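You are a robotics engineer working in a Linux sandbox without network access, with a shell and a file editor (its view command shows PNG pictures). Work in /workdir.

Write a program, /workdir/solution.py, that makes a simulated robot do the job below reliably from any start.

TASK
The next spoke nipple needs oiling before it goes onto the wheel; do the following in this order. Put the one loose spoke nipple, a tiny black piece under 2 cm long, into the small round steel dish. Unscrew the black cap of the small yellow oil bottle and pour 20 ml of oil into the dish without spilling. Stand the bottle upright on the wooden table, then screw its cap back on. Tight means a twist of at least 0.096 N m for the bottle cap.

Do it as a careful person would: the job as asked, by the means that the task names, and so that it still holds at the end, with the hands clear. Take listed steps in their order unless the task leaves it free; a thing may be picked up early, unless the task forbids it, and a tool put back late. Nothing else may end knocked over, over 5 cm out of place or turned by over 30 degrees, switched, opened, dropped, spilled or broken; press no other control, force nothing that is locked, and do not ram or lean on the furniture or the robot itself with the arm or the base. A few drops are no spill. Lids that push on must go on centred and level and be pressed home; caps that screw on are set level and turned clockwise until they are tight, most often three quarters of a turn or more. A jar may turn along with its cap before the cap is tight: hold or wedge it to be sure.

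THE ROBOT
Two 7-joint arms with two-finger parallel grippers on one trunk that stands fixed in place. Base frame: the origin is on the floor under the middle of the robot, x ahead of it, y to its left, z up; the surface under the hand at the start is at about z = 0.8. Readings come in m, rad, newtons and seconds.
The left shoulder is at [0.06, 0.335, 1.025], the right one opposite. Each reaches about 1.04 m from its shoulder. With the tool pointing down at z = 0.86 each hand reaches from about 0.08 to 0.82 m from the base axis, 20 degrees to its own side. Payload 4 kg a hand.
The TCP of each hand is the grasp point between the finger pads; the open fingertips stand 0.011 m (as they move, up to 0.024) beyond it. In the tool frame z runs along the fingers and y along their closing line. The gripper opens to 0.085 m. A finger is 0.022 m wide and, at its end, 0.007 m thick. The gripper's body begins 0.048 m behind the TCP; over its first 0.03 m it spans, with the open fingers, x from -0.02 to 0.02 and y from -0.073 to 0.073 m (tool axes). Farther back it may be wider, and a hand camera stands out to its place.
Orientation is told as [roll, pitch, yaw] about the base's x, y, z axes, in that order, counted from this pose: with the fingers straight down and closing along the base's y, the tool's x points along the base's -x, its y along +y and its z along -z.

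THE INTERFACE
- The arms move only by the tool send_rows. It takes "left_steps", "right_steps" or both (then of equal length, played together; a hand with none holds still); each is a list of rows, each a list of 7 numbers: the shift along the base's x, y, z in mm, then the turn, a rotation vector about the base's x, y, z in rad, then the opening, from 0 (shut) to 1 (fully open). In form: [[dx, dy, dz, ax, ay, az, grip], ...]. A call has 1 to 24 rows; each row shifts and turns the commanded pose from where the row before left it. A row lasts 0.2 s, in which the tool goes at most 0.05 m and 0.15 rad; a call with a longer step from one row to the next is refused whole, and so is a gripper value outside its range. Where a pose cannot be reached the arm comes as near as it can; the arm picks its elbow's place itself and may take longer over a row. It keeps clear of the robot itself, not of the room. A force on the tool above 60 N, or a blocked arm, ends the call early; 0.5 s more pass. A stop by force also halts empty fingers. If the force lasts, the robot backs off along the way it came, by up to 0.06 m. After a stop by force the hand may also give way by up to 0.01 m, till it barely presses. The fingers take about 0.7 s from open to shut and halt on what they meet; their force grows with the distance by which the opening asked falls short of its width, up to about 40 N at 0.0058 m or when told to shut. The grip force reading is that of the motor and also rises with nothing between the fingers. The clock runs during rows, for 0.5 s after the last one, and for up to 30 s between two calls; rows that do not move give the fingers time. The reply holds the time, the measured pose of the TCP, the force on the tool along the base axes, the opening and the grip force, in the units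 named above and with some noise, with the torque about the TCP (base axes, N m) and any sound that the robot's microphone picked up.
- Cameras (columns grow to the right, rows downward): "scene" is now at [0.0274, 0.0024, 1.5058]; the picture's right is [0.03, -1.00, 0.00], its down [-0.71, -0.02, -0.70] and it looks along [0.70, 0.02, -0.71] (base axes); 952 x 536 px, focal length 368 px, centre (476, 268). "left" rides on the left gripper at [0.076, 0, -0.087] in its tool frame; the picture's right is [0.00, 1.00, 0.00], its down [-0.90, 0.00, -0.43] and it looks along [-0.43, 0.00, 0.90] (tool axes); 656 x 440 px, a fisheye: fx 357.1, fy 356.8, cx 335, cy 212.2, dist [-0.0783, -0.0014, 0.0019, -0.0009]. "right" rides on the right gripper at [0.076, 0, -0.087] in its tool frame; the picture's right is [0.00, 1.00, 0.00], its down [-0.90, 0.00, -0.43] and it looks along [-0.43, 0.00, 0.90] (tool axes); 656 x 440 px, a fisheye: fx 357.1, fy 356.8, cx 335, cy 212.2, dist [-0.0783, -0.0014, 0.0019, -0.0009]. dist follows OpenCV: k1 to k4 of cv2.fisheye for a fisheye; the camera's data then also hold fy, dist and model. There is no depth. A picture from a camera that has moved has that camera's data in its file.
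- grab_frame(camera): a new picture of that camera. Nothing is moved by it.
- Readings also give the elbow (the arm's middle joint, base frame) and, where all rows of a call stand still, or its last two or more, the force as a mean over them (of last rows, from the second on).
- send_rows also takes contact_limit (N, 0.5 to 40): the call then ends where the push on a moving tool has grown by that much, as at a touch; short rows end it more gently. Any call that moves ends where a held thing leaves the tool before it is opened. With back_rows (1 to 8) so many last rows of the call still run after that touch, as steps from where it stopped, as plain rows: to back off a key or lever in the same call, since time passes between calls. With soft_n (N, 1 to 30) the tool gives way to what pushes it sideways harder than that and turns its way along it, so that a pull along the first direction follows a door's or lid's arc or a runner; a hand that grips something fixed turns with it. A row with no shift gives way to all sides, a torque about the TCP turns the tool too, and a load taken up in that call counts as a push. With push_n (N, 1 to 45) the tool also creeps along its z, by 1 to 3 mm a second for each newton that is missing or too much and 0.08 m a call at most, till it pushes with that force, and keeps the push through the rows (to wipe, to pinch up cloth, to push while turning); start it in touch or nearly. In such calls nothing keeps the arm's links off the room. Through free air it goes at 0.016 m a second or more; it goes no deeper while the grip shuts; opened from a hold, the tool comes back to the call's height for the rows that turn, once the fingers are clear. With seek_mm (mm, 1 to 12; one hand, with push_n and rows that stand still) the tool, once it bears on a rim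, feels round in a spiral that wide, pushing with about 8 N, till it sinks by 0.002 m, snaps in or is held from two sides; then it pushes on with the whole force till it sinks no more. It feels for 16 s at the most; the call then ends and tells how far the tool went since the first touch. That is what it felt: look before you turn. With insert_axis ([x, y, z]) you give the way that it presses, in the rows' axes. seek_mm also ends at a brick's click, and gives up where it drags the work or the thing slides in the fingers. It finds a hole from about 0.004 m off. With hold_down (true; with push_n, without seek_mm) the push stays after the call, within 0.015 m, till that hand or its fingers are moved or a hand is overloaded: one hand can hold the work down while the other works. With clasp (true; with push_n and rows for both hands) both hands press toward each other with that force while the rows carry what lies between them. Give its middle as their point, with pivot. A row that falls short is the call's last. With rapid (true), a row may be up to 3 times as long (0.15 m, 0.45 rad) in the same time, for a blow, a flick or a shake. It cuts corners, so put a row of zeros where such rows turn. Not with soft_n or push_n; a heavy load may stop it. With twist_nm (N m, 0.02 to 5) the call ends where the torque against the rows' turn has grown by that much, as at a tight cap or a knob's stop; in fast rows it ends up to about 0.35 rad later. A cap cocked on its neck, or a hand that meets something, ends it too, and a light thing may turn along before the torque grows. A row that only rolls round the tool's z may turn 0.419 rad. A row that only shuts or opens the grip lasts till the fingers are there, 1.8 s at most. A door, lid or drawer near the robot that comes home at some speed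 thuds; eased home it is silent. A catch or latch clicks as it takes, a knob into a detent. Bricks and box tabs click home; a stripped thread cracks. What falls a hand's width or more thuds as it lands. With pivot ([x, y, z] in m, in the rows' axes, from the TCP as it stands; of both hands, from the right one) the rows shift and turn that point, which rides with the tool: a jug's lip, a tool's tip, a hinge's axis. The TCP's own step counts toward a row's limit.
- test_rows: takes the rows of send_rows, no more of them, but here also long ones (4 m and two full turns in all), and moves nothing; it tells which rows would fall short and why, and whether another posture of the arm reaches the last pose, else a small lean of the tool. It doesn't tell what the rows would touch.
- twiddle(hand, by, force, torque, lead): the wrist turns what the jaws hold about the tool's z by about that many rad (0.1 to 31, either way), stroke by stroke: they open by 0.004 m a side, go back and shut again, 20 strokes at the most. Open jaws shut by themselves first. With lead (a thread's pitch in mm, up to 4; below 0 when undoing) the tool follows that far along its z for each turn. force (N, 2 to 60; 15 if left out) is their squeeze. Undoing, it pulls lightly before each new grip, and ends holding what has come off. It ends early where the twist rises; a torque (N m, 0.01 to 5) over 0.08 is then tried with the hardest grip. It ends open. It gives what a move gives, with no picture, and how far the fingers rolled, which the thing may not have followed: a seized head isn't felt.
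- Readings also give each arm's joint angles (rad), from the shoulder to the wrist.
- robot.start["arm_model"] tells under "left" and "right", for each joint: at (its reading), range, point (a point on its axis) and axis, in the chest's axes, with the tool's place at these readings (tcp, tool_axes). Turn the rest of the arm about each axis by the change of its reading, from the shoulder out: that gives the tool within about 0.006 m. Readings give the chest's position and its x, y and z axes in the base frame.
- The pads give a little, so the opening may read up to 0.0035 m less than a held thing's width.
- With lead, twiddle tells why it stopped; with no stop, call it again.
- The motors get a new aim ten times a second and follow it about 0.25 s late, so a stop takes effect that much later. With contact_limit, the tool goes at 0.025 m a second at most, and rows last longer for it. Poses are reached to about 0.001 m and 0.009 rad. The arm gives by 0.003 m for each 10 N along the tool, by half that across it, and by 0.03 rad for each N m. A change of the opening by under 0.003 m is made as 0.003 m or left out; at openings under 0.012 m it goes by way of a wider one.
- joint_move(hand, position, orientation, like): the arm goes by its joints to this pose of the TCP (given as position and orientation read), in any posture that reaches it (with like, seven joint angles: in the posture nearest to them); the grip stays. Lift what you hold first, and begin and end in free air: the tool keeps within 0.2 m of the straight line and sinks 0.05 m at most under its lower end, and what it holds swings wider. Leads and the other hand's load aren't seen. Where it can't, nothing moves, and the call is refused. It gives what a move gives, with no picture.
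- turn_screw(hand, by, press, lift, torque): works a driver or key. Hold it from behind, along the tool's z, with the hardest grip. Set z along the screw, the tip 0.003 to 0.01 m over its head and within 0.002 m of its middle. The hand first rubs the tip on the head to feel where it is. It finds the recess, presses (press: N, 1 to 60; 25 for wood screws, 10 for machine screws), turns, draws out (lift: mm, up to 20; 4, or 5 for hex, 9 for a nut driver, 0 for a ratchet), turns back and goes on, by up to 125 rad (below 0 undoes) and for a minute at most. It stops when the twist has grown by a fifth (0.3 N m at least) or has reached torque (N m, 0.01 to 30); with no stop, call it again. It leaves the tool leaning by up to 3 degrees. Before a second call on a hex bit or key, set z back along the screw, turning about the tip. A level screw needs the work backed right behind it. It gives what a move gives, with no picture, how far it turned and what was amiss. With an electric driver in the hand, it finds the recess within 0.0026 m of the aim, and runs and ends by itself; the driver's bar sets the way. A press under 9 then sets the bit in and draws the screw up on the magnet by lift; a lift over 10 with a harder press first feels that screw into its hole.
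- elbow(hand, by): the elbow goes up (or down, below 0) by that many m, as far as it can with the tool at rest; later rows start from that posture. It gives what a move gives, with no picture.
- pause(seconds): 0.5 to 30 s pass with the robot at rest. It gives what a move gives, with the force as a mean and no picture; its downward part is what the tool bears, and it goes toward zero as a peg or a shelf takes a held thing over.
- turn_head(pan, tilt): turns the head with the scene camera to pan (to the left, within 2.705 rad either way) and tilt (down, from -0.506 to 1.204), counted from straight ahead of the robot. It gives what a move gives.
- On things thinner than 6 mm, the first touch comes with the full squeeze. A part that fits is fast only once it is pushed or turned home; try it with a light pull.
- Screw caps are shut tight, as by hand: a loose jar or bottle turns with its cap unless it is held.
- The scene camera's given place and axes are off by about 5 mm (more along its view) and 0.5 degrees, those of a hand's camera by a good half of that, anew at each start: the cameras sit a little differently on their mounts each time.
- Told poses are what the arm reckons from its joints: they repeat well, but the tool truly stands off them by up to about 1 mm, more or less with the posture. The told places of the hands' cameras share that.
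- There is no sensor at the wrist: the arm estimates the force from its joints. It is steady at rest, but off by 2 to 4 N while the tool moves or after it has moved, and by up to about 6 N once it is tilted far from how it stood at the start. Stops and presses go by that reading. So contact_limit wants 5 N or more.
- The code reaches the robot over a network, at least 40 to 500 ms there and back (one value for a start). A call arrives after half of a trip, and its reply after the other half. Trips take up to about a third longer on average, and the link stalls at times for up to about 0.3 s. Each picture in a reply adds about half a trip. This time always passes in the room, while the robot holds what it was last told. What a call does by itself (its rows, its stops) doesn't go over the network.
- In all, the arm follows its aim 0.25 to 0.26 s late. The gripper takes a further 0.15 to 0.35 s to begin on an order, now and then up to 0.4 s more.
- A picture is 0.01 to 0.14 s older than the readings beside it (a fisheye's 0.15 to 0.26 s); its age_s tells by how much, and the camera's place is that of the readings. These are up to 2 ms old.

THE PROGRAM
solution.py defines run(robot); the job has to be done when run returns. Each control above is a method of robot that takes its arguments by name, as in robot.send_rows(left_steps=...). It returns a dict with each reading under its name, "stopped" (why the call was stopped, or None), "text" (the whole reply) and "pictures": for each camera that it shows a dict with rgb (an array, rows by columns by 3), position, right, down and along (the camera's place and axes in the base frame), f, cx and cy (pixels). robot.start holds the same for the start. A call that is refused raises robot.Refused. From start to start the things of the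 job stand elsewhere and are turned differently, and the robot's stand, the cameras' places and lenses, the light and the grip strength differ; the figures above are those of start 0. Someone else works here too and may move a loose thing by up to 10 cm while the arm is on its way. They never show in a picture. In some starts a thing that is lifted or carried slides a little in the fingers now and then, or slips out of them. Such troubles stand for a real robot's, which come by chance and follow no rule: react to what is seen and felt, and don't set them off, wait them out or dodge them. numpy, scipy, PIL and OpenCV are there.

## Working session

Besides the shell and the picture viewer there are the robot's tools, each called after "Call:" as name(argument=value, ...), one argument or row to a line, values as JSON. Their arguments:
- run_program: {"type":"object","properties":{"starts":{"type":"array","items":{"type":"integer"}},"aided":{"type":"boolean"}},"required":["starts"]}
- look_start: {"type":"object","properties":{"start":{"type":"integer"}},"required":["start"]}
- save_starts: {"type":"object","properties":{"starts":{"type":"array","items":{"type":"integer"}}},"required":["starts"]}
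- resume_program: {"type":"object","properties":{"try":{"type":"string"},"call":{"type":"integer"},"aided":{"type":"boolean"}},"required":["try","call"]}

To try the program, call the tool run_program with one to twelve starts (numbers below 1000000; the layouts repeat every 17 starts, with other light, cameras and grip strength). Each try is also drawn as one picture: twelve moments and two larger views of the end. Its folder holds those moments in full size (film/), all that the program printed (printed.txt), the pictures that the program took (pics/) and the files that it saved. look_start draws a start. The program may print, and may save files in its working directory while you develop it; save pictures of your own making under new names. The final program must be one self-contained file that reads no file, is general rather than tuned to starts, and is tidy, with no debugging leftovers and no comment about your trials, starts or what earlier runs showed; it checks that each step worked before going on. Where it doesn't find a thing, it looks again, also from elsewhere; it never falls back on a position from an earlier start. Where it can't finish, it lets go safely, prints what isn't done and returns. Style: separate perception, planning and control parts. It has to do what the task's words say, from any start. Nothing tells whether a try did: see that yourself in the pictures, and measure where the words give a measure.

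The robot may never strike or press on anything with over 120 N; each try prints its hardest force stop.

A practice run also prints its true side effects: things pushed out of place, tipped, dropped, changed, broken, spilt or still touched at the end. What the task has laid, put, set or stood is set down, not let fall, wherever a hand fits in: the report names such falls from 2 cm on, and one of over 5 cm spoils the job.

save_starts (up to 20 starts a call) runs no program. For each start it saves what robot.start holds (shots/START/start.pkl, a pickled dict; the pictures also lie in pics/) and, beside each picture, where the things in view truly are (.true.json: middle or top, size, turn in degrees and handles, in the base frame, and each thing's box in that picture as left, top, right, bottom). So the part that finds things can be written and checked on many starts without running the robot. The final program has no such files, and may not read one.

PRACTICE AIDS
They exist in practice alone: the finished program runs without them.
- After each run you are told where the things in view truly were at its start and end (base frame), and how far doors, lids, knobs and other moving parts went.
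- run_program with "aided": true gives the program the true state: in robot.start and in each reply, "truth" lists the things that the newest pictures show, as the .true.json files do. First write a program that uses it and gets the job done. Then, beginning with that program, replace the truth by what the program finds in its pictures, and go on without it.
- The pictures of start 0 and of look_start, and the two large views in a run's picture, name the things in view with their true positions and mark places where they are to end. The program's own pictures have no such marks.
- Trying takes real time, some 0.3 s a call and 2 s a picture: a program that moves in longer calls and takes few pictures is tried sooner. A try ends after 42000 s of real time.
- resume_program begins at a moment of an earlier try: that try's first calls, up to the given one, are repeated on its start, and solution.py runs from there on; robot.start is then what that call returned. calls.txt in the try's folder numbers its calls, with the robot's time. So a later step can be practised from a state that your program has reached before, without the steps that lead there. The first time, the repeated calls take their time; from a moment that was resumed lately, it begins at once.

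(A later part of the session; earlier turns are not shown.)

```bash
cd /workdir; sed -n 520,1030p solution.py
```

```text
            foot = p[:3] - CAP_HEIGHT / 2 * axis
            edges = cap_outline(view, foot, axis)
            if axis[2] < -0.5:
                edges[0] = view.edge(circle(foot, CAP_BORE, 30), foot, view.light, 0.5)
            return edges

        best, share = fit_outline(outline, [*guess, 0], [0.003, 0.003, 0.001, 0.2], slide=12)
        return Sighting(best[:3], share, turn(best[3] * UP) @ start)

    cap = max(map(fit, [UP, -UP, *circle(np.zeros(3), 1, 12)[:6]]), key=lambda s: s.score)
    if abs(cap.axis[2]) < 0.5:
        return cap
    bore, rim = (sample(view.light, view.project(circle(cap.place + CAP_HEIGHT / 2 * UP, radius)))
                 for radius in (0.004, 0.0075))
    return cap._replace(axis=UP if np.percentile(bore, 15) > 0.65 * np.median(rim) else -UP)


def see_cap(view, area=WORK_AREA):
    """Sightings of a dark, colourless thing of the cap's shape with wood round it."""
    flat = Map(view, TABLE + CAP_HEIGHT / 2, 0.002, area)
    colourless = (flat.warmth < 0.45 * flat.wood) | ~flat.seen
    dark = flat.darkness(0.04) > np.where(colourless, 0.15, 0.5)
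    response = flat.mean(dark, 0, 0.009) - 2.5 * flat.mean(colourless | dark, 0.020, 0.028)
    sightings = []
    for place, height in flat.peaks(ndimage.gaussian_filter(response, 0.7), 0.3):
        fit = fit_loose_cap(view, place)
        sightings.append(fit._replace(score=fit.score * min(height / 0.7, 1)))
    return best_first(sightings)


def shows_cap_on_bottle(view, foot):
    return fit_standing_bottle(view, foot, True).score > fit_standing_bottle(view, foot, False).score


def yellow_patches(view, z, area):
    """Where patches as large as the bottle's shoulder, and yellower than the wood, lie at height z."""
    yellow = ndimage.gaussian_filter(-0.1 * view.pale, 1.0)
    wood = np.percentile(yellow, 75)
    places = []
    for excess in (0.2, 0.13, 0.07):
        labels, _ = ndimage.label((yellow > wood + excess) & (view.light > 7))
        for label, box in enumerate(ndimage.find_objects(labels), 1):
            pixels = np.argwhere(labels[box] == label)[:, ::-1] + [box[1].start, box[0].start]
            place = view.on_plane(pixels.mean(0), z)
            size = len(pixels) * (np.linalg.norm(place - view.place) / view.focal[0]) ** 2
            inside = all(low < value < high for value, (low, high) in zip(place, area))
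            if inside and 1.5e-4 < size < 2e-3 and all(apart(place, known) > 0.006 for known in places):
                places.append(place)
    return places[:10]


def see_bottle(view, area=WORK_AREA, capped=True):
    sightings, patches = [], yellow_patches(view, TABLE + 0.063, area)
    fits = [fit_standing_bottle(view, place, capped, doubt=0.012) for place in patches]
    for fit in best_first(fits):
        if fit.score > 0.25 and all(apart(fit.place, known.place) > 0.04 for known in sightings):
            sightings.append(fit)
    return sightings


def agree(sightings):
    """Merges sightings of the same place from several pictures, the best supported first."""
    merged = []
    for sighting in best_first(sightings):
        near = [i for i, known in enumerate(merged) if apart(known.place, sighting.place) < 0.025]
        if near:
            merged[near[0]] = merged[near[0]]._replace(score=merged[near[0]].score + sighting.score)
        else:
            merged.append(sighting)
    return best_first(merged)


def bare_wood(view):
    """Places on the table, 1 cm apart, with nothing but wood around them."""
    flat = Map(view, TABLE, 0.002)
    free = flat.mean(flat.not_wood(flat.darkness(0.015)), 0, 0.04) < 0.01
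    return flat.points[::5, ::5][free[::5, ::5]]


# ======================================================================================
# Perception: the oil in the dish
# ======================================================================================

class Gauge:
    """Reads the oil in the dish (ml) by comparing pictures with one of the dry dish from the same side."""

    DEPTHS = np.arange(0.002, 0.0115, 0.0001)
    WALL = np.array([circle(-depth * UP, 0.0395 - 0.75 * depth, 180) for depth in DEPTHS])
    FLOOR = np.concatenate([circle(-DISH_DEPTH * UP, 0.026 * np.sqrt(share), 60)
                            for share in np.linspace(0.03, 1, 16)])
    BY_YELLOW = ((0.3, 0.6, 0.87, 1.5), (3.0, 12.2, 20.0, 38.0))
    BY_DEPTH = ((0.002, 0.0055, 0.0105), (36.0, 20.0, 0.0))

    def __init__(self, view, rim):
        self.dry_wall = self.brightness(view, rim + self.WALL)
        self.dry_floor = self.brightness(view, rim + self.FLOOR)

    @staticmethod
    def brightness(view, points):
        return np.log(sample(view.raw, view.project(points)) + 4)

    @staticmethod
    def clear(view, points, balls):
        """Which points are in the picture and not behind one of the (middle, radius) balls."""
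        clear = view.shows(view.project(points))
        for middle, radius in balls:
            clear &= np.linalg.norm(np.cross(unit(points - view.place), middle - view.place), axis=-1) > radius
        return clear

    def by_colour(self, view, rim, balls):
        """From how much blue the oil takes out of the floor's colour; it reads low while oil runs in."""
        usable = self.clear(view, rim + self.FLOOR, balls)
        if usable.mean() < 0.1:
            raise Setback("the dish's floor is hidden")
        loss = (self.dry_floor - self.brightness(view, rim + self.FLOOR))[usable]
        yellow = loss[:, 2] - loss[:, 1]
        if np.median(yellow) < self.BY_YELLOW[0][0]:
            return self.BY_YELLOW[1][0] * np.mean(yellow > 0.15)
        return np.interp(np.median(yellow), *self.BY_YELLOW)

    def by_level(self, view, rim, balls):
        """From how far under the rim the wall turns dark; it reads true only when the oil is at rest."""
        loss = (self.dry_wall - self.brightness(view, rim + self.WALL))[..., ::2].sum(-1)
        darkening = ndimage.gaussian_filter(loss, (4, 2), order=(1, 0), mode=("nearest", "wrap"))
        top, bottom = view.project(rim + self.WALL[[0, -1]])
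        spans = np.linalg.norm(top - bottom, axis=-1)
        usable = self.clear(view, rim + self.WALL[::15], balls).all(0) & (spans > 0.45 * spans.max())
        if not usable.any():
            raise Setback("the dish's wall is hidden")
        depth = self.DEPTHS[np.median(darkening[:, usable], axis=1).argmax()]
        return np.interp(depth, *self.BY_DEPTH)


# ======================================================================================
# Planning
# ======================================================================================

SIDE_LEAN = np.radians(75)
TIPPING_LEAN = np.radians(65)
LOW_HEIGHT = TABLE + 0.07
CLEAR_HEIGHT = TABLE + 0.16
CAP_IN_HAND = Held(np.array([0.0, 0.0, CAP_HEIGHT + 0.009]), -UP)
STAND_BY_HEIGHT = TABLE + 0.18
PARKED = {"left": np.array([0.42, 0.42, 1.08]), "right": np.array([0.42, -0.33, 1.08])}
PARKED_JOINTS = {"left": [-0.2, 0.2, 0.0, 1.55, 0.0, 1.4, 2.55], "right": [0.0, 0.2, 0.0, 1.55, 0.0, 1.4, 2.6]}
LOOKOUTS = {"left": ((0.45, 0.30), (0.40, 0.10), (0.60, 0.20), (0.36, 0.42)),
            "right": ((0.45, -0.20), (0.40, 0.0), (0.60, -0.10), (0.42, -0.36))}


def facing(yaw, lean=0.0):
    """Tool axes: fingers down, turned by `yaw`, then leaning towards the camera's side."""
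    return turn(yaw * UP) @ turn([0, lean, 0]) @ TOOL_DOWN


def wrist_reach(hand, pose):
    return np.linalg.norm(pose.place - WRIST_TO_TCP * pose.axes[:, 2] - SHOULDERS[hand])


def within_reach(hand, place):
    return apart(place, SHOULDERS[hand]) < 0.79


def greatest_yaw(place):
    """How far to the left the right wrist can turn over this place."""
    outward = place - SHOULDERS["right"]
    return np.arctan2(outward[1], outward[0]) + 0.05


def from_above(place, yaw=0.0, hand="right"):
    """Fingers down at a place, leaning outward only as far as the arm's length demands."""
    yaw = min(yaw, greatest_yaw(place)) if hand == "right" else yaw + 0.6
    hinge = np.cross(unit(at_height(place - SHOULDERS[hand], 0)), UP)
    for lean in np.arange(0, 0.8, 0.04):
        pose = Pose(place, turn(lean * hinge) @ facing(yaw))
        if wrist_reach(hand, pose) < 0.70:
            break
    return pose


def parked(hand):
    return Pose(PARKED[hand], facing(0.8 if hand == "left" else -0.5))


def tips_at(place, yaw=0.0):
    """The pose from above that puts the nearly shut fingertips of the right hand at a place."""
    axes = from_above(place + FINGER_REACH * UP, yaw).axes
    return Pose(place - FINGER_REACH * axes[:, 2], axes)


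def raised(pose, by):
    return Pose(pose.place + by * UP, pose.axes)


def pinch_yaw(thing, dish):
    """A yaw at which the fingers close across a lying thing and miss the dish."""
    limit, heading = greatest_yaw(thing.place), np.arctan2(thing.axis[1], thing.axis[0])
    yaws = [limit - (limit - heading - slant) % np.pi for slant in (0, 0.4, -0.4, 0.8, -0.8, np.pi / 2)]

    def room(yaw):
        tips = [thing.place + facing(yaw) @ [x, y, 0] for x in (-0.011, 0.011) for y in (-0.022, 0.022)]
        return min(apart(tips, dish).min() - DISH_RADIUS, 0.003)

    return max(yaws, key=room)


def setting_down(cap, spot):
    """The pose that sets the held cap on a spot: level if it is upright in the hand, else so that it tips over."""
    axes = facing(-np.pi / 2, 0.0 if cap.axis[2] < -0.7 else TIPPING_LEAN)
    return Pose(spot + CAP_RADIUS * UP - axes @ cap.at(CAP_HEIGHT / 2), axes)


def from_the_side(foot, yaw, back=0.0, up=0.0):
    """The left hand round the bottle that stands at `foot`, or `back` from there along its fingers."""
    axes = facing(yaw, SIDE_LEAN)
    return Pose(at_height(foot, TABLE + SIDE_GRIP + up) - (0.004 + back) * axes[:, 2], axes)


def side_yaw(foot, dish=None):
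    """The yaw from which the left hand gets at a place with most ease, and how awkward it is."""
    def awkwardness(yaw):
        behind = from_the_side(foot, yaw, back=0.08)
        near, far = wrist_reach("left", from_the_side(foot, yaw)), wrist_reach("left", behind)
        cost = (yaw - np.pi / 2) ** 2 + (max(0.36 - near, 0) / 0.06) ** 2 + (max(far - 0.66, 0) / 0.04) ** 2
        if dish is not None:
            cost += (max(0.10 - apart_from_line(dish, foot, from_the_side(foot, yaw, back=0.17).place), 0) / 0.06) ** 2
        return cost

    yaw = min(np.radians(np.arange(45, 151, 5)), key=awkwardness)
    return yaw, awkwardness(yaw)


def work_spot(bottle, dish, free, keep_off):
    """Where both hands can work on the bottle: where it stands, else on bare wood near the dish.

    `keep_off` lists (place, distance) pairs.
    """
    def suits(place, margin):
        return ((apart(place, SHOULDERS["right"]) < 0.63 - margin)
                & np.all([apart(place, thing) > room + 2 * margin for thing, room in keep_off], axis=0))

    if suits(bottle, 0.0):
        return bottle
    free = free[suits(free, 0.015)]
    if not len(free):
        raise Setback("there is no free place for the bottle")
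    way = apart(free, bottle) + 0.5 * apart(free, dish)
    nearest = np.argsort(way)[:300:4]
    return free[min(nearest, key=lambda i: way[i] + 0.2 * side_yaw(free[i], dish)[1])]


def upright(held, axes, foot):
    """The pose near `axes` in which a held thing stands level with its foot at a place."""
    axes = turn(np.cross(axes @ held.axis, UP)) @ axes
    axes = turn(np.cross(axes @ held.axis, UP)) @ axes
    return Pose(foot - axes @ held.foot, axes)


def past_the_dish(start, end, dish):
    """Places to go through from start to end, so that nothing is carried over the dish."""
    if apart_from_line(dish, start, end) > 0.07 or min(apart(start, dish), apart(end, dish)) < 0.08:
        return [end]
    aside = unit(np.cross(at_height(end - start, 0), UP))
    ways = [at_height(dish + side * 0.09 * aside, end[2]) for side in (-1, 1)]
    return [max(ways, key=lambda way: -abs(way[0] - 0.47)), end]


class Pouring:
    """Poses of the left hand that tip the bottle about its lip, with the lip over the dish."""

    LIP_HEIGHT = TABLE + 0.058
    FINGERS = np.array([[x, y, z] for x in (-0.011, 0.011) for y in (-0.034, 0.034) for z in (-0.02, 0.022)])

    def __init__(self, dish):
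        self.dish = dish
        self.yaw = side_yaw(dish + [-0.04, 0, 0])[0]
        self.axes = turn((self.yaw - np.pi / 2) * UP)
        self.lookout = from_above(at_height(dish, TABLE + 0.075) + self.axes @ [0.046, -0.10, 0], self.yaw - np.pi / 2)

    def beside(self, held):
        """The bottle upright, next to the dish and out of the view into it."""
        foot = at_height(self.dish, DISH_RIM + 0.02) + self.axes @ [-0.035, 0.058, 0]
        return upright(held, facing(self.yaw, SIDE_LEAN), foot)

    def pose(self, held, roll):
        axes = facing(self.yaw, SIDE_LEAN) @ turn([0, 0, -roll])
        foot, axis = axes @ held.foot, axes @ held.axis
        lip = foot + NECK_TOP * axis - NECK_RADIUS * np.sin(roll) * np.cross(axis, unit(np.cross(UP, axis) + 1e-9))
        belly = min(foot[2], foot[2] + 0.059 * axis[2]) - BOTTLE_RADIUS * np.linalg.norm(axis[:2])
        lowest = min(belly, (self.FINGERS @ axes.T)[:, 2].min())
        room_to_slide = 0.02 * max(np.cos(roll), 0)
        height = max(self.LIP_HEIGHT, DISH_RIM + 0.009 + room_to_slide + lip[2] - lowest)
        return Pose(at_height(self.dish, height) + self.axes @ [-0.006, 0, 0] - lip, axes)


def further_roll(roll, missing):
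    """How much further to tip for the missing ml; a degree gives less once the bottle's foot runs dry."""
    ml_a_degree = np.interp(np.degrees(roll), (99, 105, 115), (2.4, 1.3, 0.7))
    return np.radians(np.clip(missing / ml_a_degree, 0.4, 3.0))


def bottle_and_fingers(tool, held):
    """Balls (middle, radius) that enclose the held bottle and the fingers round it."""
    foot, axis = held.in_base(tool)
    sections = ((0.015, 0.025), (0.035, 0.023), (0.055, 0.022), (0.068, 0.014), (0.077, 0.011), (0.089, 0.010))
    return ([(foot + height * axis, radius) for height, radius in sections]
            + [(tool.place + tool.axes @ [0, y, z], 0.018) for y in (-0.027, 0.027) for z in (0.012, -0.01, -0.03)])


# ======================================================================================
# Control
# ======================================================================================

ROW_TIME = 0.2
ROWS_A_CALL = 24
WRIST_AT_EASE = 1.5


def eased_rows(shift, twist, speed, rate):
    """Steps (mm, rad) that add up to a move and begin and end gently."""
    rows = max(np.linalg.norm(shift) / speed, np.linalg.norm(twist) / rate) / ROW_TIME
    count = 1
    while True:
        weights = np.minimum(np.minimum(np.arange(count) + 1, count - np.arange(count)) / 3, 1)
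        if weights.sum() >= rows:
            return np.outer(weights / weights.sum(), [*(1000 * shift), *twist])
        count += 1


class Rig:
    """The robot and its newest readings."""

    def __init__(self, robot):
        self.robot = robot
        self.readings = dict(robot.start)

    def call(self, control, **arguments):
        try:
            reply = getattr(self.robot, control)(**arguments)
        except self.robot.Refused as refusal:
            raise Setback(f"{control} was refused: {refusal}") from refusal
        self.readings.update(reply)
        return reply

    def picture(self, camera):
        return self.call("grab_frame", camera=camera)["pictures"][camera]


class Hand:
    """One arm with its gripper and its camera."""

    def __init__(self, rig, name, thinnest_load):
        self.rig, self.name, self.thinnest_load = rig, name, thinnest_load
        self.opening = 1.0
        self.mount, self.mount_score = np.zeros(6), 0.0
        self.newest_view = None

    def reading(self, what):
        return self.rig.readings[f"{self.name}_{what}"]

    @property
    def pose(self):
        axes = Rotation.from_euler("xyz", self.reading("orientation")).as_matrix() @ TOOL_DOWN
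        return Pose(np.array(self.reading("position")), axes)

    @property
    def holding(self):
        return self.opening == 0 and self.reading("grip_width") > self.thinnest_load

    def view(self, picture):
        """A picture of this hand's camera; with the fingers open it also refines the camera's mount."""
        if self.mount_score < 0.95 and self.reading("grip_width") > FULL_OPENING - 0.0005:
            mount, score = measure_mount(picture, self.pose)
            if score > self.mount_score:
                self.mount, self.mount_score = mount, score
        self.newest_view = View(picture, self.mount)
        return self.newest_view

    def look(self):
        return self.view(self.rig.picture(self.name))

    def send(self, steps, **options):
        rows = [[*map(float, step), self.opening] for step in steps]
        return self.rig.call("send_rows", **{f"{self.name}_steps": rows}, **options)

    def twist_to(self, before, after):
        """The turn between two orientations, the long way round where the wrist's stop is in the short one."""
        twist = turn_between(before, after)
        roll = twist @ before[:, 2] * (1 if self.name == "left" else -1)
        if abs(roll) > 1.8 and abs(self.reading("joint angles")[6] + roll - WRIST_AT_EASE) > np.pi:
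            return twist - 2 * np.pi * unit(twist)
        return twist

    def play(self, steps, goal, tolerance):
        for first in range(0, len(steps), ROWS_A_CALL):
            stopped = self.send(steps[first:first + ROWS_A_CALL])["stopped"]
            if stopped:
                raise Setback(f"the {self.name} hand was {stopped}")
        if np.linalg.norm(self.pose.place - goal.place) > tolerance:
            raise Setback(f"the {self.name} hand fell short of its place")

    def move(self, *poses, speed=0.2, rate=0.7, opening=None):
        """Goes through the poses in straight lines."""
        self.opening = self.opening if opening is None else opening
        steps = [eased_rows(after.place - before.place, self.twist_to(before.axes, after.axes), speed, rate)
                 for before, after in zip((self.pose, *poses), poses)]
        self.play(np.concatenate(steps), poses[-1], 0.03)

    def follow(self, poses):
        """Goes through poses that lie close together, one in each row."""
        self.play([[*(1000 * (after.place - before.place)), *turn_between(before.axes, after.axes)]
                   for before, after in zip((self.pose, *poses), poses)], poses[-1], 0.008)

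    def settle(self, pose):
        """Goes to a pose nearby and takes out what is left of the error."""
        for _ in range(3):
            self.move(pose, speed=0.06, rate=0.4)
            if np.linalg.norm(self.pose.place - pose.place) < 0.0006:
                return

    def rise(self, height=CLEAR_HEIGHT, **options):
        """Goes straight up to a height, unless it is there already."""
        if self.pose.place[2] < height - 0.005:
            self.move(raised(self.pose, height - self.pose.place[2]), **options)

    def take_posture(self, pose, joint_angles):
        """Goes to a pose high in the air, with the joints near these angles."""
        orientation = Rotation.from_matrix(pose.axes @ TOOL_DOWN).as_euler("xyz")
        self.rig.call("joint_move", hand=self.name, position=pose.place.tolist(),
                      orientation=orientation.tolist(), like=joint_angles)

    def unwind(self):
        """Rolls the wrist back to where it has room to turn both ways."""
        roll = (WRIST_AT_EASE - self.reading("joint angles")[6]) * (1 if self.name == "left" else -1)
        if abs(roll) > 1.0:
            self.play(eased_rows(np.zeros(3), roll * self.pose.axes[:, 2], 1.0, 1.5), self.pose, 0.01)

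    def feel_down(self, lowest, expected):
        """Lowers the TCP till it touches, at about the expected height or under it; tells whether it did."""
        for _ in range(3):
            way = self.pose.place[2] - lowest
            count = int(np.clip(way / 0.002, 1, ROWS_A_CALL))
            if not self.send([[0, 0, -1000 * way / count, 0, 0, 0]] * count, contact_limit=5.5)["stopped"]:
                return False
            if self.pose.place[2] < expected + 0.003:
                break
        return True

    def is_held_back(self):
        """Pulls lightly upward; if that meets resistance, it goes back down."""
        start = self.pose
        stopped = self.send([[0, 0, 1.5, 0, 0, 0]] * 8, contact_limit=8)["stopped"]
        if stopped and self.holding:
            self.move(start, speed=0.03)
        return bool(stopped) and self.holding

    def pinch(self, grasp, clearance):
        """Feels for the table with the open fingertips, backs off a little and shuts them."""
        self.move(raised(grasp, 0.03))
        self.settle(raised(grasp, 0.008))
        if not self.feel_down(grasp.place[2] - 0.008, grasp.place[2]):
            raise Setback("the fingers did not meet the table")
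        self.move(raised(self.pose, clearance))
        opening = self.opening
        if not self.thinnest_load < self.grip(0.0) < 0.021:
            self.grip(opening)
            raise Setback("the fingers missed what they were to pinch")

    def grip(self, opening):
        """Opens or shuts the fingers and gives their width."""
        self.opening = opening
        self.send([[0] * 6])
        return self.reading("grip_width")

    def twiddle(self, by, **options):
        """Turns what lies between the fingers; gives how far they rolled and why they stopped."""
        text = self.rig.call("twiddle", hand=self.name, by=by, **options)["text"]
        told = dict(line.split(": ", 1) for line in text.splitlines() if ": " in line)
        why = told.get("stopped", "")
        self.opening = 0.0 if "still held" in why else min(self.reading("grip_width") / FULL_OPENING, 1.0)
        return float(told.get("fingers rolled", 0)), why


# ======================================================================================
# The job
# ======================================================================================

CLEAR_SCORE = {"nipple": 0.3, "dish": 0.45, "bottle": 0.6, "cap": 0.62}
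OIL_WANTED = 20.0
FIRST_DOSE = 10.5
TIGHTENING = 0.2
THREAD_PITCH = 2.5
DRY_ROLL = np.radians(65)
GREATEST_ROLL = np.radians(140)


class Job:
    """The steps of the job. Each begins from what the hands hold and see, so it can be tried again."""

    def __init__(self, robot):
        self.rig = Rig(robot)
        self.left, self.right = Hand(self.rig, "left", 1.7 * BOTTLE_RADIUS), Hand(self.rig, "right", 0.0025)
        pictures = robot.start["pictures"]
        self.views = [hand.view(pictures[hand.name]) for hand in (self.left, self.right)]
        self.free = np.concatenate([bare_wood(view) for view in self.views])
        self.views.append(View(pictures["scene"]))
        self.places = {}
        self.nipple_lifted, self.capped = False, True
        self.bottle = self.cap = None
        self.spot = self.seated_cap_top = None
        self.gauge, self.oil, self.roll = None, 0.0, DRY_ROLL
```

```bash
cd /workdir; sed -n 1030,1540p solution.py
```

```text
    # ---------------------------------------------------------------- finding things

    def see(self, thing, view, near=None):
        """Sightings of a thing in a picture, the best first: anywhere, or near a place."""
        area = WORK_AREA if near is None else around(near, 0.16)
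        if thing == "bottle":
            return see_bottle(view, area, self.capped)
        if thing == "dish":
            return see_dish(view, area)
        if thing == "cap":
            return see_cap(view, area)
        return see_nipple(view, area, near)

    def likely_places(self, thing, hand):
        """Where a thing was last seen, then where it shows in new pictures from one lookout after another."""
        if thing in self.places:
            yield self.places[thing]
        for lookout in (None,) + LOOKOUTS[hand.name]:
            if lookout:
                hand.rise()
                hand.move(from_above(at_height(lookout, 1.06), hand=hand.name))
                self.views = [hand.look(), View(self.rig.picture("scene"))]
            elif thing in self.places:
                self.views = [self.left.look(), self.right.look(), View(self.rig.picture("scene"))]
            sightings = [s for view in self.views for s in self.see(thing, view) if within_reach(hand.name, s.place)]
            for sighting in agree(sightings)[:2]:
                if sighting.score > 0.35:
                    yield sighting.place

    def roughly(self, thing, hand):
        """The best known place of a thing."""
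        for place in self.likely_places(thing, hand):
            self.places[thing] = place
            return place
        raise Setback(f"the {thing} is nowhere to be seen")

    def locate(self, thing, hand, go_near):
        """Takes the hand to each likely place of a thing till its camera shows the thing clearly, and just there."""
        for place in self.likely_places(thing, hand):
            for _ in range(4):
                go_near(place)
                sightings = self.see(thing, hand.look(), place)
                if not sightings or sightings[0].score < CLEAR_SCORE[thing]:
                    break
                self.places[thing] = sightings[0].place
                if apart(place, sightings[0].place) < 0.01:
                    return sightings[0]
                place = sightings[0].place
        raise Setback(f"the {thing} is nowhere to be seen")

    def confirm(self, thing, view):
        """Sights a thing once more, where it was seen just before."""
        place = self.places[thing]
        sightings = self.see(thing, view, place)
        for sighting in sightings:
            if apart(sighting.place, place) < 0.012 and sighting.score > 0.6 * CLEAR_SCORE[thing]:
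                self.places[thing] = sighting.place
                return sighting
        raise Setback(f"the {thing} is no longer where it was")

    def follow_dish(self, view):
        """The dish's rim, near where it was seen just before."""
        dish = fit_dish(view, self.places["dish"], slide=9)
        if dish.score < 0.3:
            raise Setback("the dish is no longer where it was")
        self.places["dish"] = dish.place
        return dish.place

    def park(self, hand):
        hand.rise()
        hand.move(parked(hand.name))

    def get_ready(self):
        """Brings both arms into the postures that leave their wrists most room."""
        for hand in (self.left, self.right):
            hand.rise(1.04)
            hand.take_posture(parked(hand.name), PARKED_JOINTS[hand.name])

    def fly(self, pose, **options):
        """Takes the right hand to a pose, over the dish, and over the bottle if that stands near the way."""
        start, over = self.right.pose, []
        if apart(start.place, pose.place) > 0.012:
            near = apart_from_line(self.places["bottle"], start.place, pose.place) < 0.20
            height = CLEAR_HEIGHT if near else LOW_HEIGHT
            over = [raised(end, height - end.place[2]) for end in (start, pose) if end.place[2] < height - 0.005]
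        self.right.move(*over, pose, **options)

    # ---------------------------------------------------------------- the nipple

    def put_nipple_in_dish(self):
        nipple, dish = self.roughly("nipple", self.right), self.roughly("dish", self.right)
        if min(apart([nipple, dish], self.roughly("bottle", self.left))) < 0.10:
            self.move_bottle_away_from(nipple, 0.10)
        if not self.right.holding:
            if self.nipple_lifted and self.nipple_lies_in_dish():
                return
            self.pick_up_nipple()
        self.lay_nipple_in_dish()
        if not self.nipple_lies_in_dish():
            raise Setback("the nipple is not in the dish")

    def pick_up_nipple(self):
        hand = self.right
        nipple = self.locate("nipple", hand, lambda place: self.fly(from_above(at_height(place, CLEAR_HEIGHT))))
        self.fly(tips_at(at_height(nipple.place, TABLE + 0.05), pinch_yaw(nipple, self.places["dish"])), opening=0.28)
        nipple = self.confirm("nipple", hand.look())
        hand.pinch(tips_at(at_height(nipple.place, TABLE), pinch_yaw(nipple, self.places["dish"])), clearance=0.001)
        self.nipple_lifted = True
        hand.rise(LOW_HEIGHT, speed=0.1)

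    def sight_dish(self):
        """The dish, from where the right hand's camera sees all of it past the fingers."""
        def go_near(place):
            self.fly(from_above(at_height(place, TABLE + 0.077) + [0.02, 0, 0]), speed=0.15)

        return self.locate("dish", self.right, go_near).place

    def lay_nipple_in_dish(self):
        hand = self.right
        hand.move(tips_at(self.sight_dish() + 0.018 * UP), speed=0.1)
        dish = self.follow_dish(hand.look())
        if not hand.holding:
            raise Setback("the nipple has slipped out")
        self.lay_nipple_at(dish - 0.012 * UP)

    def lay_nipple_at(self, place):
        hand, floor = self.right, tips_at(place)
        self.fly(raised(floor, 0.006), speed=0.08)
        if not hand.feel_down(floor.place[2] - 0.012, floor.place[2]):
            raise Setback("the fingers met nothing to lay the nipple on")
        hand.move(raised(hand.pose, 0.001))
        hand.grip(0.25)
        hand.rise(LOW_HEIGHT, speed=0.1)

    def nipple_lies_in_dish(self):
        self.right.opening = 1.0
        dish = self.sight_dish()
        return shows_nipple_in_dish(self.right.newest_view, dish)

    # ---------------------------------------------------------------- the bottle

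    def let_go_of_bottle(self):
        """Opens the left hand and takes it back along its fingers and up."""
        hand = self.left
        if hand.opening < 1:
            hand.grip(1.0)
        if hand.pose.place[2] < TABLE + NECK_TOP + 0.015:
            hand.move(Pose(hand.pose.place - 0.07 * hand.pose.axes[:, 2], hand.pose.axes), speed=0.12)
        hand.rise()

    def take_bottle(self):
        hand, dish = self.left, self.places["dish"]

        def go_near(place):
            hand.move(from_the_side(place, side_yaw(place, dish)[0], back=0.12, up=0.08))

        self.let_go_of_bottle()
        bottle = self.locate("bottle", hand, go_near)
        yaw = side_yaw(bottle.place, dish)[0]
        hand.move(from_the_side(bottle.place, yaw, back=0.06))
        bottle = self.confirm("bottle", hand.look())
        hand.move(from_the_side(bottle.place, yaw), speed=0.1)
        self.close_on_bottle(yaw)

    def close_on_bottle(self, yaw):
        """With the open fingers round the standing bottle: centres them on it and shuts them."""
        hand = self.left
        bottle = fit_standing_bottle(hand.look(), self.places["bottle"], self.capped, doubt=0.006)
        if bottle.score < 0.5:
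            raise Setback("the bottle is not between the fingers")
        grasp = from_the_side(bottle.place, yaw)
        if np.linalg.norm(grasp.place - hand.pose.place) > 0.0012:
            hand.settle(grasp)
        if abs(hand.grip(0.0) - 2 * BOTTLE_RADIUS) > 0.005:
            hand.grip(1.0)
            raise Setback("the fingers missed the bottle")
        view = hand.look()
        self.places["bottle"] = foot = fit_standing_bottle(view, bottle.place, self.capped).place
        self.bottle = Held.from_base(hand.pose, foot)
        if self.capped and self.seated_cap_top is None:
            self.seated_cap_top = measure_cap_top(view, foot)

    def bottle_sits_well(self):
        """Measures anew how the bottle sits in the left hand; tells whether it can be poured like this."""
        if not self.left.holding:
            raise Setback("the bottle has slipped out")
        held, score = fit_held_bottle(self.left.look(), self.left.pose, self.bottle, self.capped)
        slid = np.linalg.norm(held.at(SIDE_GRIP) - self.bottle.at(SIDE_GRIP))
        if score > 0.6:
            self.bottle = held
        return score > 0.6 and slid < 0.01

    def stand_bottle_at(self, spot):
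        """Carries the bottle to a spot, sets it down, lets it stand free and takes hold of it again."""
        hand = self.left
        yaw = side_yaw(spot, self.places["dish"])[0]
        axes = facing(yaw, SIDE_LEAN)
        hand.move(upright(self.bottle, axes, at_height(spot, TABLE + 0.04)), speed=0.15, rate=0.5)
        margin = 0.008 if self.bottle_sits_well() else 0.02
        down = upright(self.bottle, axes, at_height(spot, TABLE))
        hand.move(raised(down, margin), speed=0.1)
        if not hand.feel_down(down.place[2] - 0.012, down.place[2]):
            raise Setback("the bottle did not meet the table")
        self.places["bottle"] = spot
        hand.grip(0.8)
        self.close_on_bottle(yaw)

    def choose_spot(self, near, keep_off=()):
        dish = self.places["dish"]
        self.spot = at_height(work_spot(near, dish, self.free, [(dish, 0.10), *keep_off]), TABLE)

    def bring_bottle_to_work_spot(self, keep_off=()):
        if not self.left.holding:
            self.take_bottle()
        foot = self.bottle.in_base(self.left.pose)[0]
        self.choose_spot(foot, keep_off)
        if np.linalg.norm(self.spot - foot) > 0.003:
            self.left.rise(TABLE + SIDE_GRIP + 0.035, speed=0.1)
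            self.stand_bottle_at(self.spot)

    def move_bottle_away_from(self, place, distance):
        """Makes room for the right hand to work low over the table."""
        self.park(self.right)
        self.bring_bottle_to_work_spot(keep_off=[(place, distance)])
        self.let_go_of_bottle()
        self.park(self.left)

    def stand_bottle(self):
        """Leaves the bottle standing on the table, newly gripped if it was in the air or had slipped out."""
        if not self.left.holding:
            self.stand_by()
            self.take_bottle()
        elif self.bottle.in_base(self.left.pose)[0][2] > TABLE + 0.002:
            self.choose_spot(self.spot)
            self.stand_by()
            self.stand_bottle_at(self.spot)

    # ---------------------------------------------------------------- the cap

    def over_neck(self, height):
        """A pose of the right hand from which its camera sees the neck past the fingers."""
        return from_above(at_height(self.places["bottle"], TABLE + height) + [0.012, 0, 0])

    def sight_neck(self):
        """The bottle's foot as the right hand's camera sees it."""
        bottle = fit_standing_bottle(self.right.look(), self.places["bottle"], self.capped, doubt=0.004)
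        return bottle.place if bottle.score > 0.45 else self.places["bottle"]

    def around_cap(self):
        """Puts the open right fingers round the cap on the bottle."""
        hand = self.right
        hand.rise()
        hand.move(self.over_neck(0.17), self.over_neck(0.14), opening=0.42)
        grasp = from_above(at_height(self.sight_neck(), TABLE + CAP_TOP + 0.009))
        hand.move(raised(grasp, 0.022), speed=0.1)
        hand.settle(grasp)

    def unscrew_cap(self):
        hand = self.right
        if not self.left.holding and apart(hand.pose.place, PARKED["right"]) > 0.02:
            self.park(hand)
        self.bring_bottle_to_work_spot()
        if self.capped:
            self.twist_cap_off()
        self.look_at_cap()
        if self.capped:
            raise Setback("the cap is still on the bottle")

    def twist_cap_off(self):
        self.around_cap()
        for _ in range(3):
            self.right.twiddle(-12, force=30, torque=0.6, lead=-THREAD_PITCH)
            if self.right.holding:
                self.cap, self.capped = CAP_IN_HAND, False
                return
        raise Setback("the cap has not come off")

    def look_at_cap(self):
        """Takes the right hand off the bottle and notes whether the cap is on it."""
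        self.right.rise(speed=0.08)
        self.right.unwind()
        self.capped = shows_cap_on_bottle(self.left.look(), self.places["bottle"])

    def carry_cap(self, pose):
        hand = self.right
        hand.rise()
        *through, _ = past_the_dish(hand.pose.place, pose.place, self.places["dish"])
        hand.move(*(from_above(place) for place in through), pose)

    def cap_sits_well(self, view):
        """Measures anew how the cap sits in the right hand; tells whether it can be put on like this."""
        held, score = fit_held_cap(view, self.right.pose, self.cap)
        if score > 0.5:
            self.cap = held
        return score > 0.5 and np.linalg.norm(held.foot - CAP_IN_HAND.foot) < 0.0045 and held.axis[2] < -0.998

    def set_cap_on_neck(self):
        hand = self.right
        self.carry_cap(self.over_neck(0.17))
        hand.move(self.over_neck(0.14))
        neck = at_height(self.sight_neck(), TABLE + NECK_TOP)
        if not self.cap_sits_well(hand.newest_view):
            self.put_cap_down()
            raise Setback("the cap has slid in the fingers")
        on_rim = upright(self.cap, hand.pose.axes, neck)
        hand.move(raised(on_rim, 0.008), speed=0.1)
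        hand.settle(raised(on_rim, 0.003))
        rim = on_rim.place[2]
        hand.feel_down(rim - 0.014, rim)
        if hand.pose.place[2] > rim - 0.004:
            hand.send([[0] * 6] * 2, push_n=8, seek_mm=4)
        if hand.pose.place[2] > rim - 0.004 and not hand.is_held_back():
            raise Setback("the cap does not go over the neck")
        self.capped = True

    def tighten_cap(self):
        """Turns the cap clockwise; tells whether it has borne the tightening twist without giving."""
        for _ in range(5):
            rolled, why = self.right.twiddle(12, force=20, torque=TIGHTENING, lead=THREAD_PITCH)
            if "nothing" in why or (rolled < 0.25 and "twist" in why):
                break
        return rolled < 0.25 and "twist" in why

    def screw_cap_on(self):
        hand = self.right
        if not self.capped and not hand.holding:
            self.fetch_cap()
        self.bring_bottle_to_work_spot()
        if self.capped:
            self.around_cap()
        else:
            self.set_cap_on_neck()
        tight = self.tighten_cap()
        hand.grip(0.42)
        self.look_at_cap()
        if not (self.capped and tight):
            raise Setback("the cap has not got tight")
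        proud = measure_cap_top(self.left.newest_view, self.places["bottle"]) - self.seated_cap_top
        if proud > 0.0015:
            self.twist_cap_off()
            raise Setback("the cap has stuck before it was home")

    # ---------------------------------------------------------------- the cap on the table

    def put_cap_down(self):
        """Sets the cap down on bare wood; one that is not upright gets a quarter turn."""
        hand = self.right
        free = self.free[(apart(self.free, self.places["dish"]) > 0.11)
                         & (self.free[:, 1] < self.places["bottle"][1] - 0.15)]
        if not len(free):
            raise Setback("there is no free place for the cap")
        spot = free[np.argmin(apart(free, LOOKOUTS["right"][0]))]
        down = setting_down(self.cap, spot)
        self.carry_cap(raised(down, CLEAR_HEIGHT - down.place[2]))
        hand.move(raised(down, 0.014))
        hand.feel_down(down.place[2] - 0.01, down.place[2] + 0.01)
        hand.grip(0.42)
        self.places["cap"] = spot
        hand.rise(LOW_HEIGHT, speed=0.1)

    def pick_up_cap(self):
        """Finds the cap on the table and takes it from above, whichever way up it is."""
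        hand = self.right
        cap = self.locate("cap", hand, lambda place: self.fly(from_above(at_height(place, CLEAR_HEIGHT)), opening=1.0))
        if apart(cap.place, self.places["bottle"]) < 0.10:
            self.move_bottle_away_from(cap.place, 0.10)
        self.fly(from_above(at_height(cap.place, LOW_HEIGHT)), opening=0.42)
        cap = self.confirm("cap", hand.look())
        grasp = tips_at(at_height(cap.place, TABLE), pinch_yaw(cap, self.places["dish"]))
        if cap.axis[2] < 0.5:
            grasp = Pose(grasp.place + 0.005 * grasp.axes[:, 0], grasp.axes)
        hand.pinch(grasp, clearance=0.003)
        self.cap = Held.from_base(hand.pose, cap.place - CAP_HEIGHT / 2 * cap.axis, cap.axis)
        hand.rise(LOW_HEIGHT, speed=0.1)

    def fetch_cap(self):
        """Takes the cap from the table, tipping it over till it stands on its open end."""
        self.places.setdefault("cap", self.right.pose.place)
        self.let_go_of_bottle()
        self.get_ready()
        for _ in range(4):
            self.pick_up_cap()
            if self.cap.axis[2] < -0.998:
                del self.places["cap"]
                return
            self.put_cap_down()
        raise Setback("the cap does not stand upright")

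    # ---------------------------------------------------------------- the oil

    def stand_by(self):
        """Takes the right hand to a place near its lookout that leaves the left hand all the room it needs."""
        plan = Pouring(self.places["dish"])
        place = at_height(plan.lookout.place, STAND_BY_HEIGHT)
        place[1] = min(place[1], self.spot[1] - 0.14, self.left.pose.place[1] - 0.10)
        self.right.rise(STAND_BY_HEIGHT)
        self.carry_cap(from_above(place, plan.yaw - np.pi / 2))

    def approach_dish(self, dish):
        """Brings the upright bottle beside the dish, and the right hand's camera to look into it."""
        self.places["dish"], plan = dish, Pouring(dish)
        self.stand_by()
        self.left.rise(TABLE + SIDE_GRIP + 0.04, speed=0.1)
        self.left.move(plan.beside(self.bottle), speed=0.12, rate=0.4)
        self.right.move(raised(plan.lookout, STAND_BY_HEIGHT - plan.lookout.place[2]), plan.lookout)

    def pour_oil(self):
        left, right = self.left, self.right
        self.stand_bottle()
        plan = Pouring(self.locate("dish", right, self.approach_dish).place)
        if not self.bottle_sits_well():
            raise Setback("the bottle has slid in the fingers")
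        if self.oil < 0.1:
            self.gauge = Gauge(right.newest_view, plan.dish)
        left.move(plan.pose(self.bottle, np.radians(20)), speed=0.1, rate=0.4)
        try:
            self.meter_oil(plan)
        finally:
            if left.holding:
                self.tip(plan, np.radians(20), rate=0.7)

    def tip(self, plan, roll, rate):
        """Rolls the bottle about its lip, to this angle from upright."""
        now = -turn_between(facing(plan.yaw, SIDE_LEAN), self.left.pose.axes) @ self.left.pose.axes[:, 2]
        count = int(abs(roll - now) / (rate * ROW_TIME)) + 1
        self.left.follow([plan.pose(self.bottle, angle) for angle in np.linspace(now, roll, count + 1)[1:]])

    def look_into_dish(self, plan):
        """A new picture for the gauge, the dish's rim in it, and what may hide parts of the dish."""
        view = self.right.look()
        plan.dish = self.follow_dish(view)
        return view, plan.dish, bottle_and_fingers(self.left.pose, self.bottle)

    def tip_further(self, plan, by, rate, seconds):
        if self.roll + by > GREATEST_ROLL:
            raise Setback("the bottle gives no more oil")
        self.roll += by
        self.tip(plan, self.roll, rate)
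        if seconds:
            self.rig.call("pause", seconds=seconds)

    def oil_at_rest(self, plan):
        """Stops the flow, waits for the oil to calm and gauges it."""
        self.tip(plan, self.roll - np.radians(18), rate=0.4)
        for _ in range(4):
            self.rig.call("pause", seconds=3)
            sight = self.look_into_dish(plan)
            colour, level = self.gauge.by_colour(*sight), self.gauge.by_level(*sight)
            if level > colour - 4.5:
                break
        return (colour + np.clip(level, colour - 4.5, colour + 4.5)) / 2

    def meter_oil(self, plan):
        """Tips the bottle till most of the oil has run, then adds what is missing in small doses."""
        while self.oil < FIRST_DOSE:
            step, wait = (3, 0) if self.oil < 0.1 else (1, 0.8)
            self.tip_further(plan, np.radians(step), rate=0.4, seconds=wait)
            self.oil = self.gauge.by_colour(*self.look_into_dish(plan))
        self.rig.call("pause", seconds=2.5)
        self.oil = self.oil_at_rest(plan)
        while self.oil < OIL_WANTED - 0.35:
            self.tip_further(plan, further_roll(self.roll, OIL_WANTED - self.oil), rate=0.12, seconds=4)
            self.oil = self.oil_at_rest(plan)

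    # ---------------------------------------------------------------- the whole

    def clear_hands(self):
        """Lets go of all that is held, on the table, and takes both hands away."""
        if self.left.holding:
            self.stand_bottle()
        if self.right.holding and not self.capped:
            self.put_cap_down()
        elif self.right.holding and self.cap is None:
            self.lay_nipple_at(at_height(self.places["nipple"], TABLE))
        self.right.grip(0.42)
        self.right.rise()
        self.let_go_of_bottle()
        self.park(self.right)
        self.park(self.left)


def tried(step, attempts=5):
    """Does a step, again after each setback; tells whether it worked in the end."""
    for _ in range(attempts):
        try:
            step()
            return True
        except Setback as setback:
            print(f"Setback: {setback}.")
    return False


def run(robot):
    job = Job(robot)
    steps = (("put the nipple into the dish", job.put_nipple_in_dish),
             ("unscrew the cap", job.unscrew_cap),
             ("pour the oil", job.pour_oil),
             ("stand the bottle on the table", job.stand_bottle),
             ("screw the cap back on", job.screw_cap_on))
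    tried(job.get_ready, attempts=2)
    undone = []
    for name, step in steps:
        if (undone and job.capped) or not tried(step):
            undone.append(name)
    if not tried(job.clear_hands):
        undone.append("take the hands clear")
    print(f"Not done: {'; '.join(undone)}." if undone else f"Done, with about {job.oil:.0f} ml of oil in the dish.")
```

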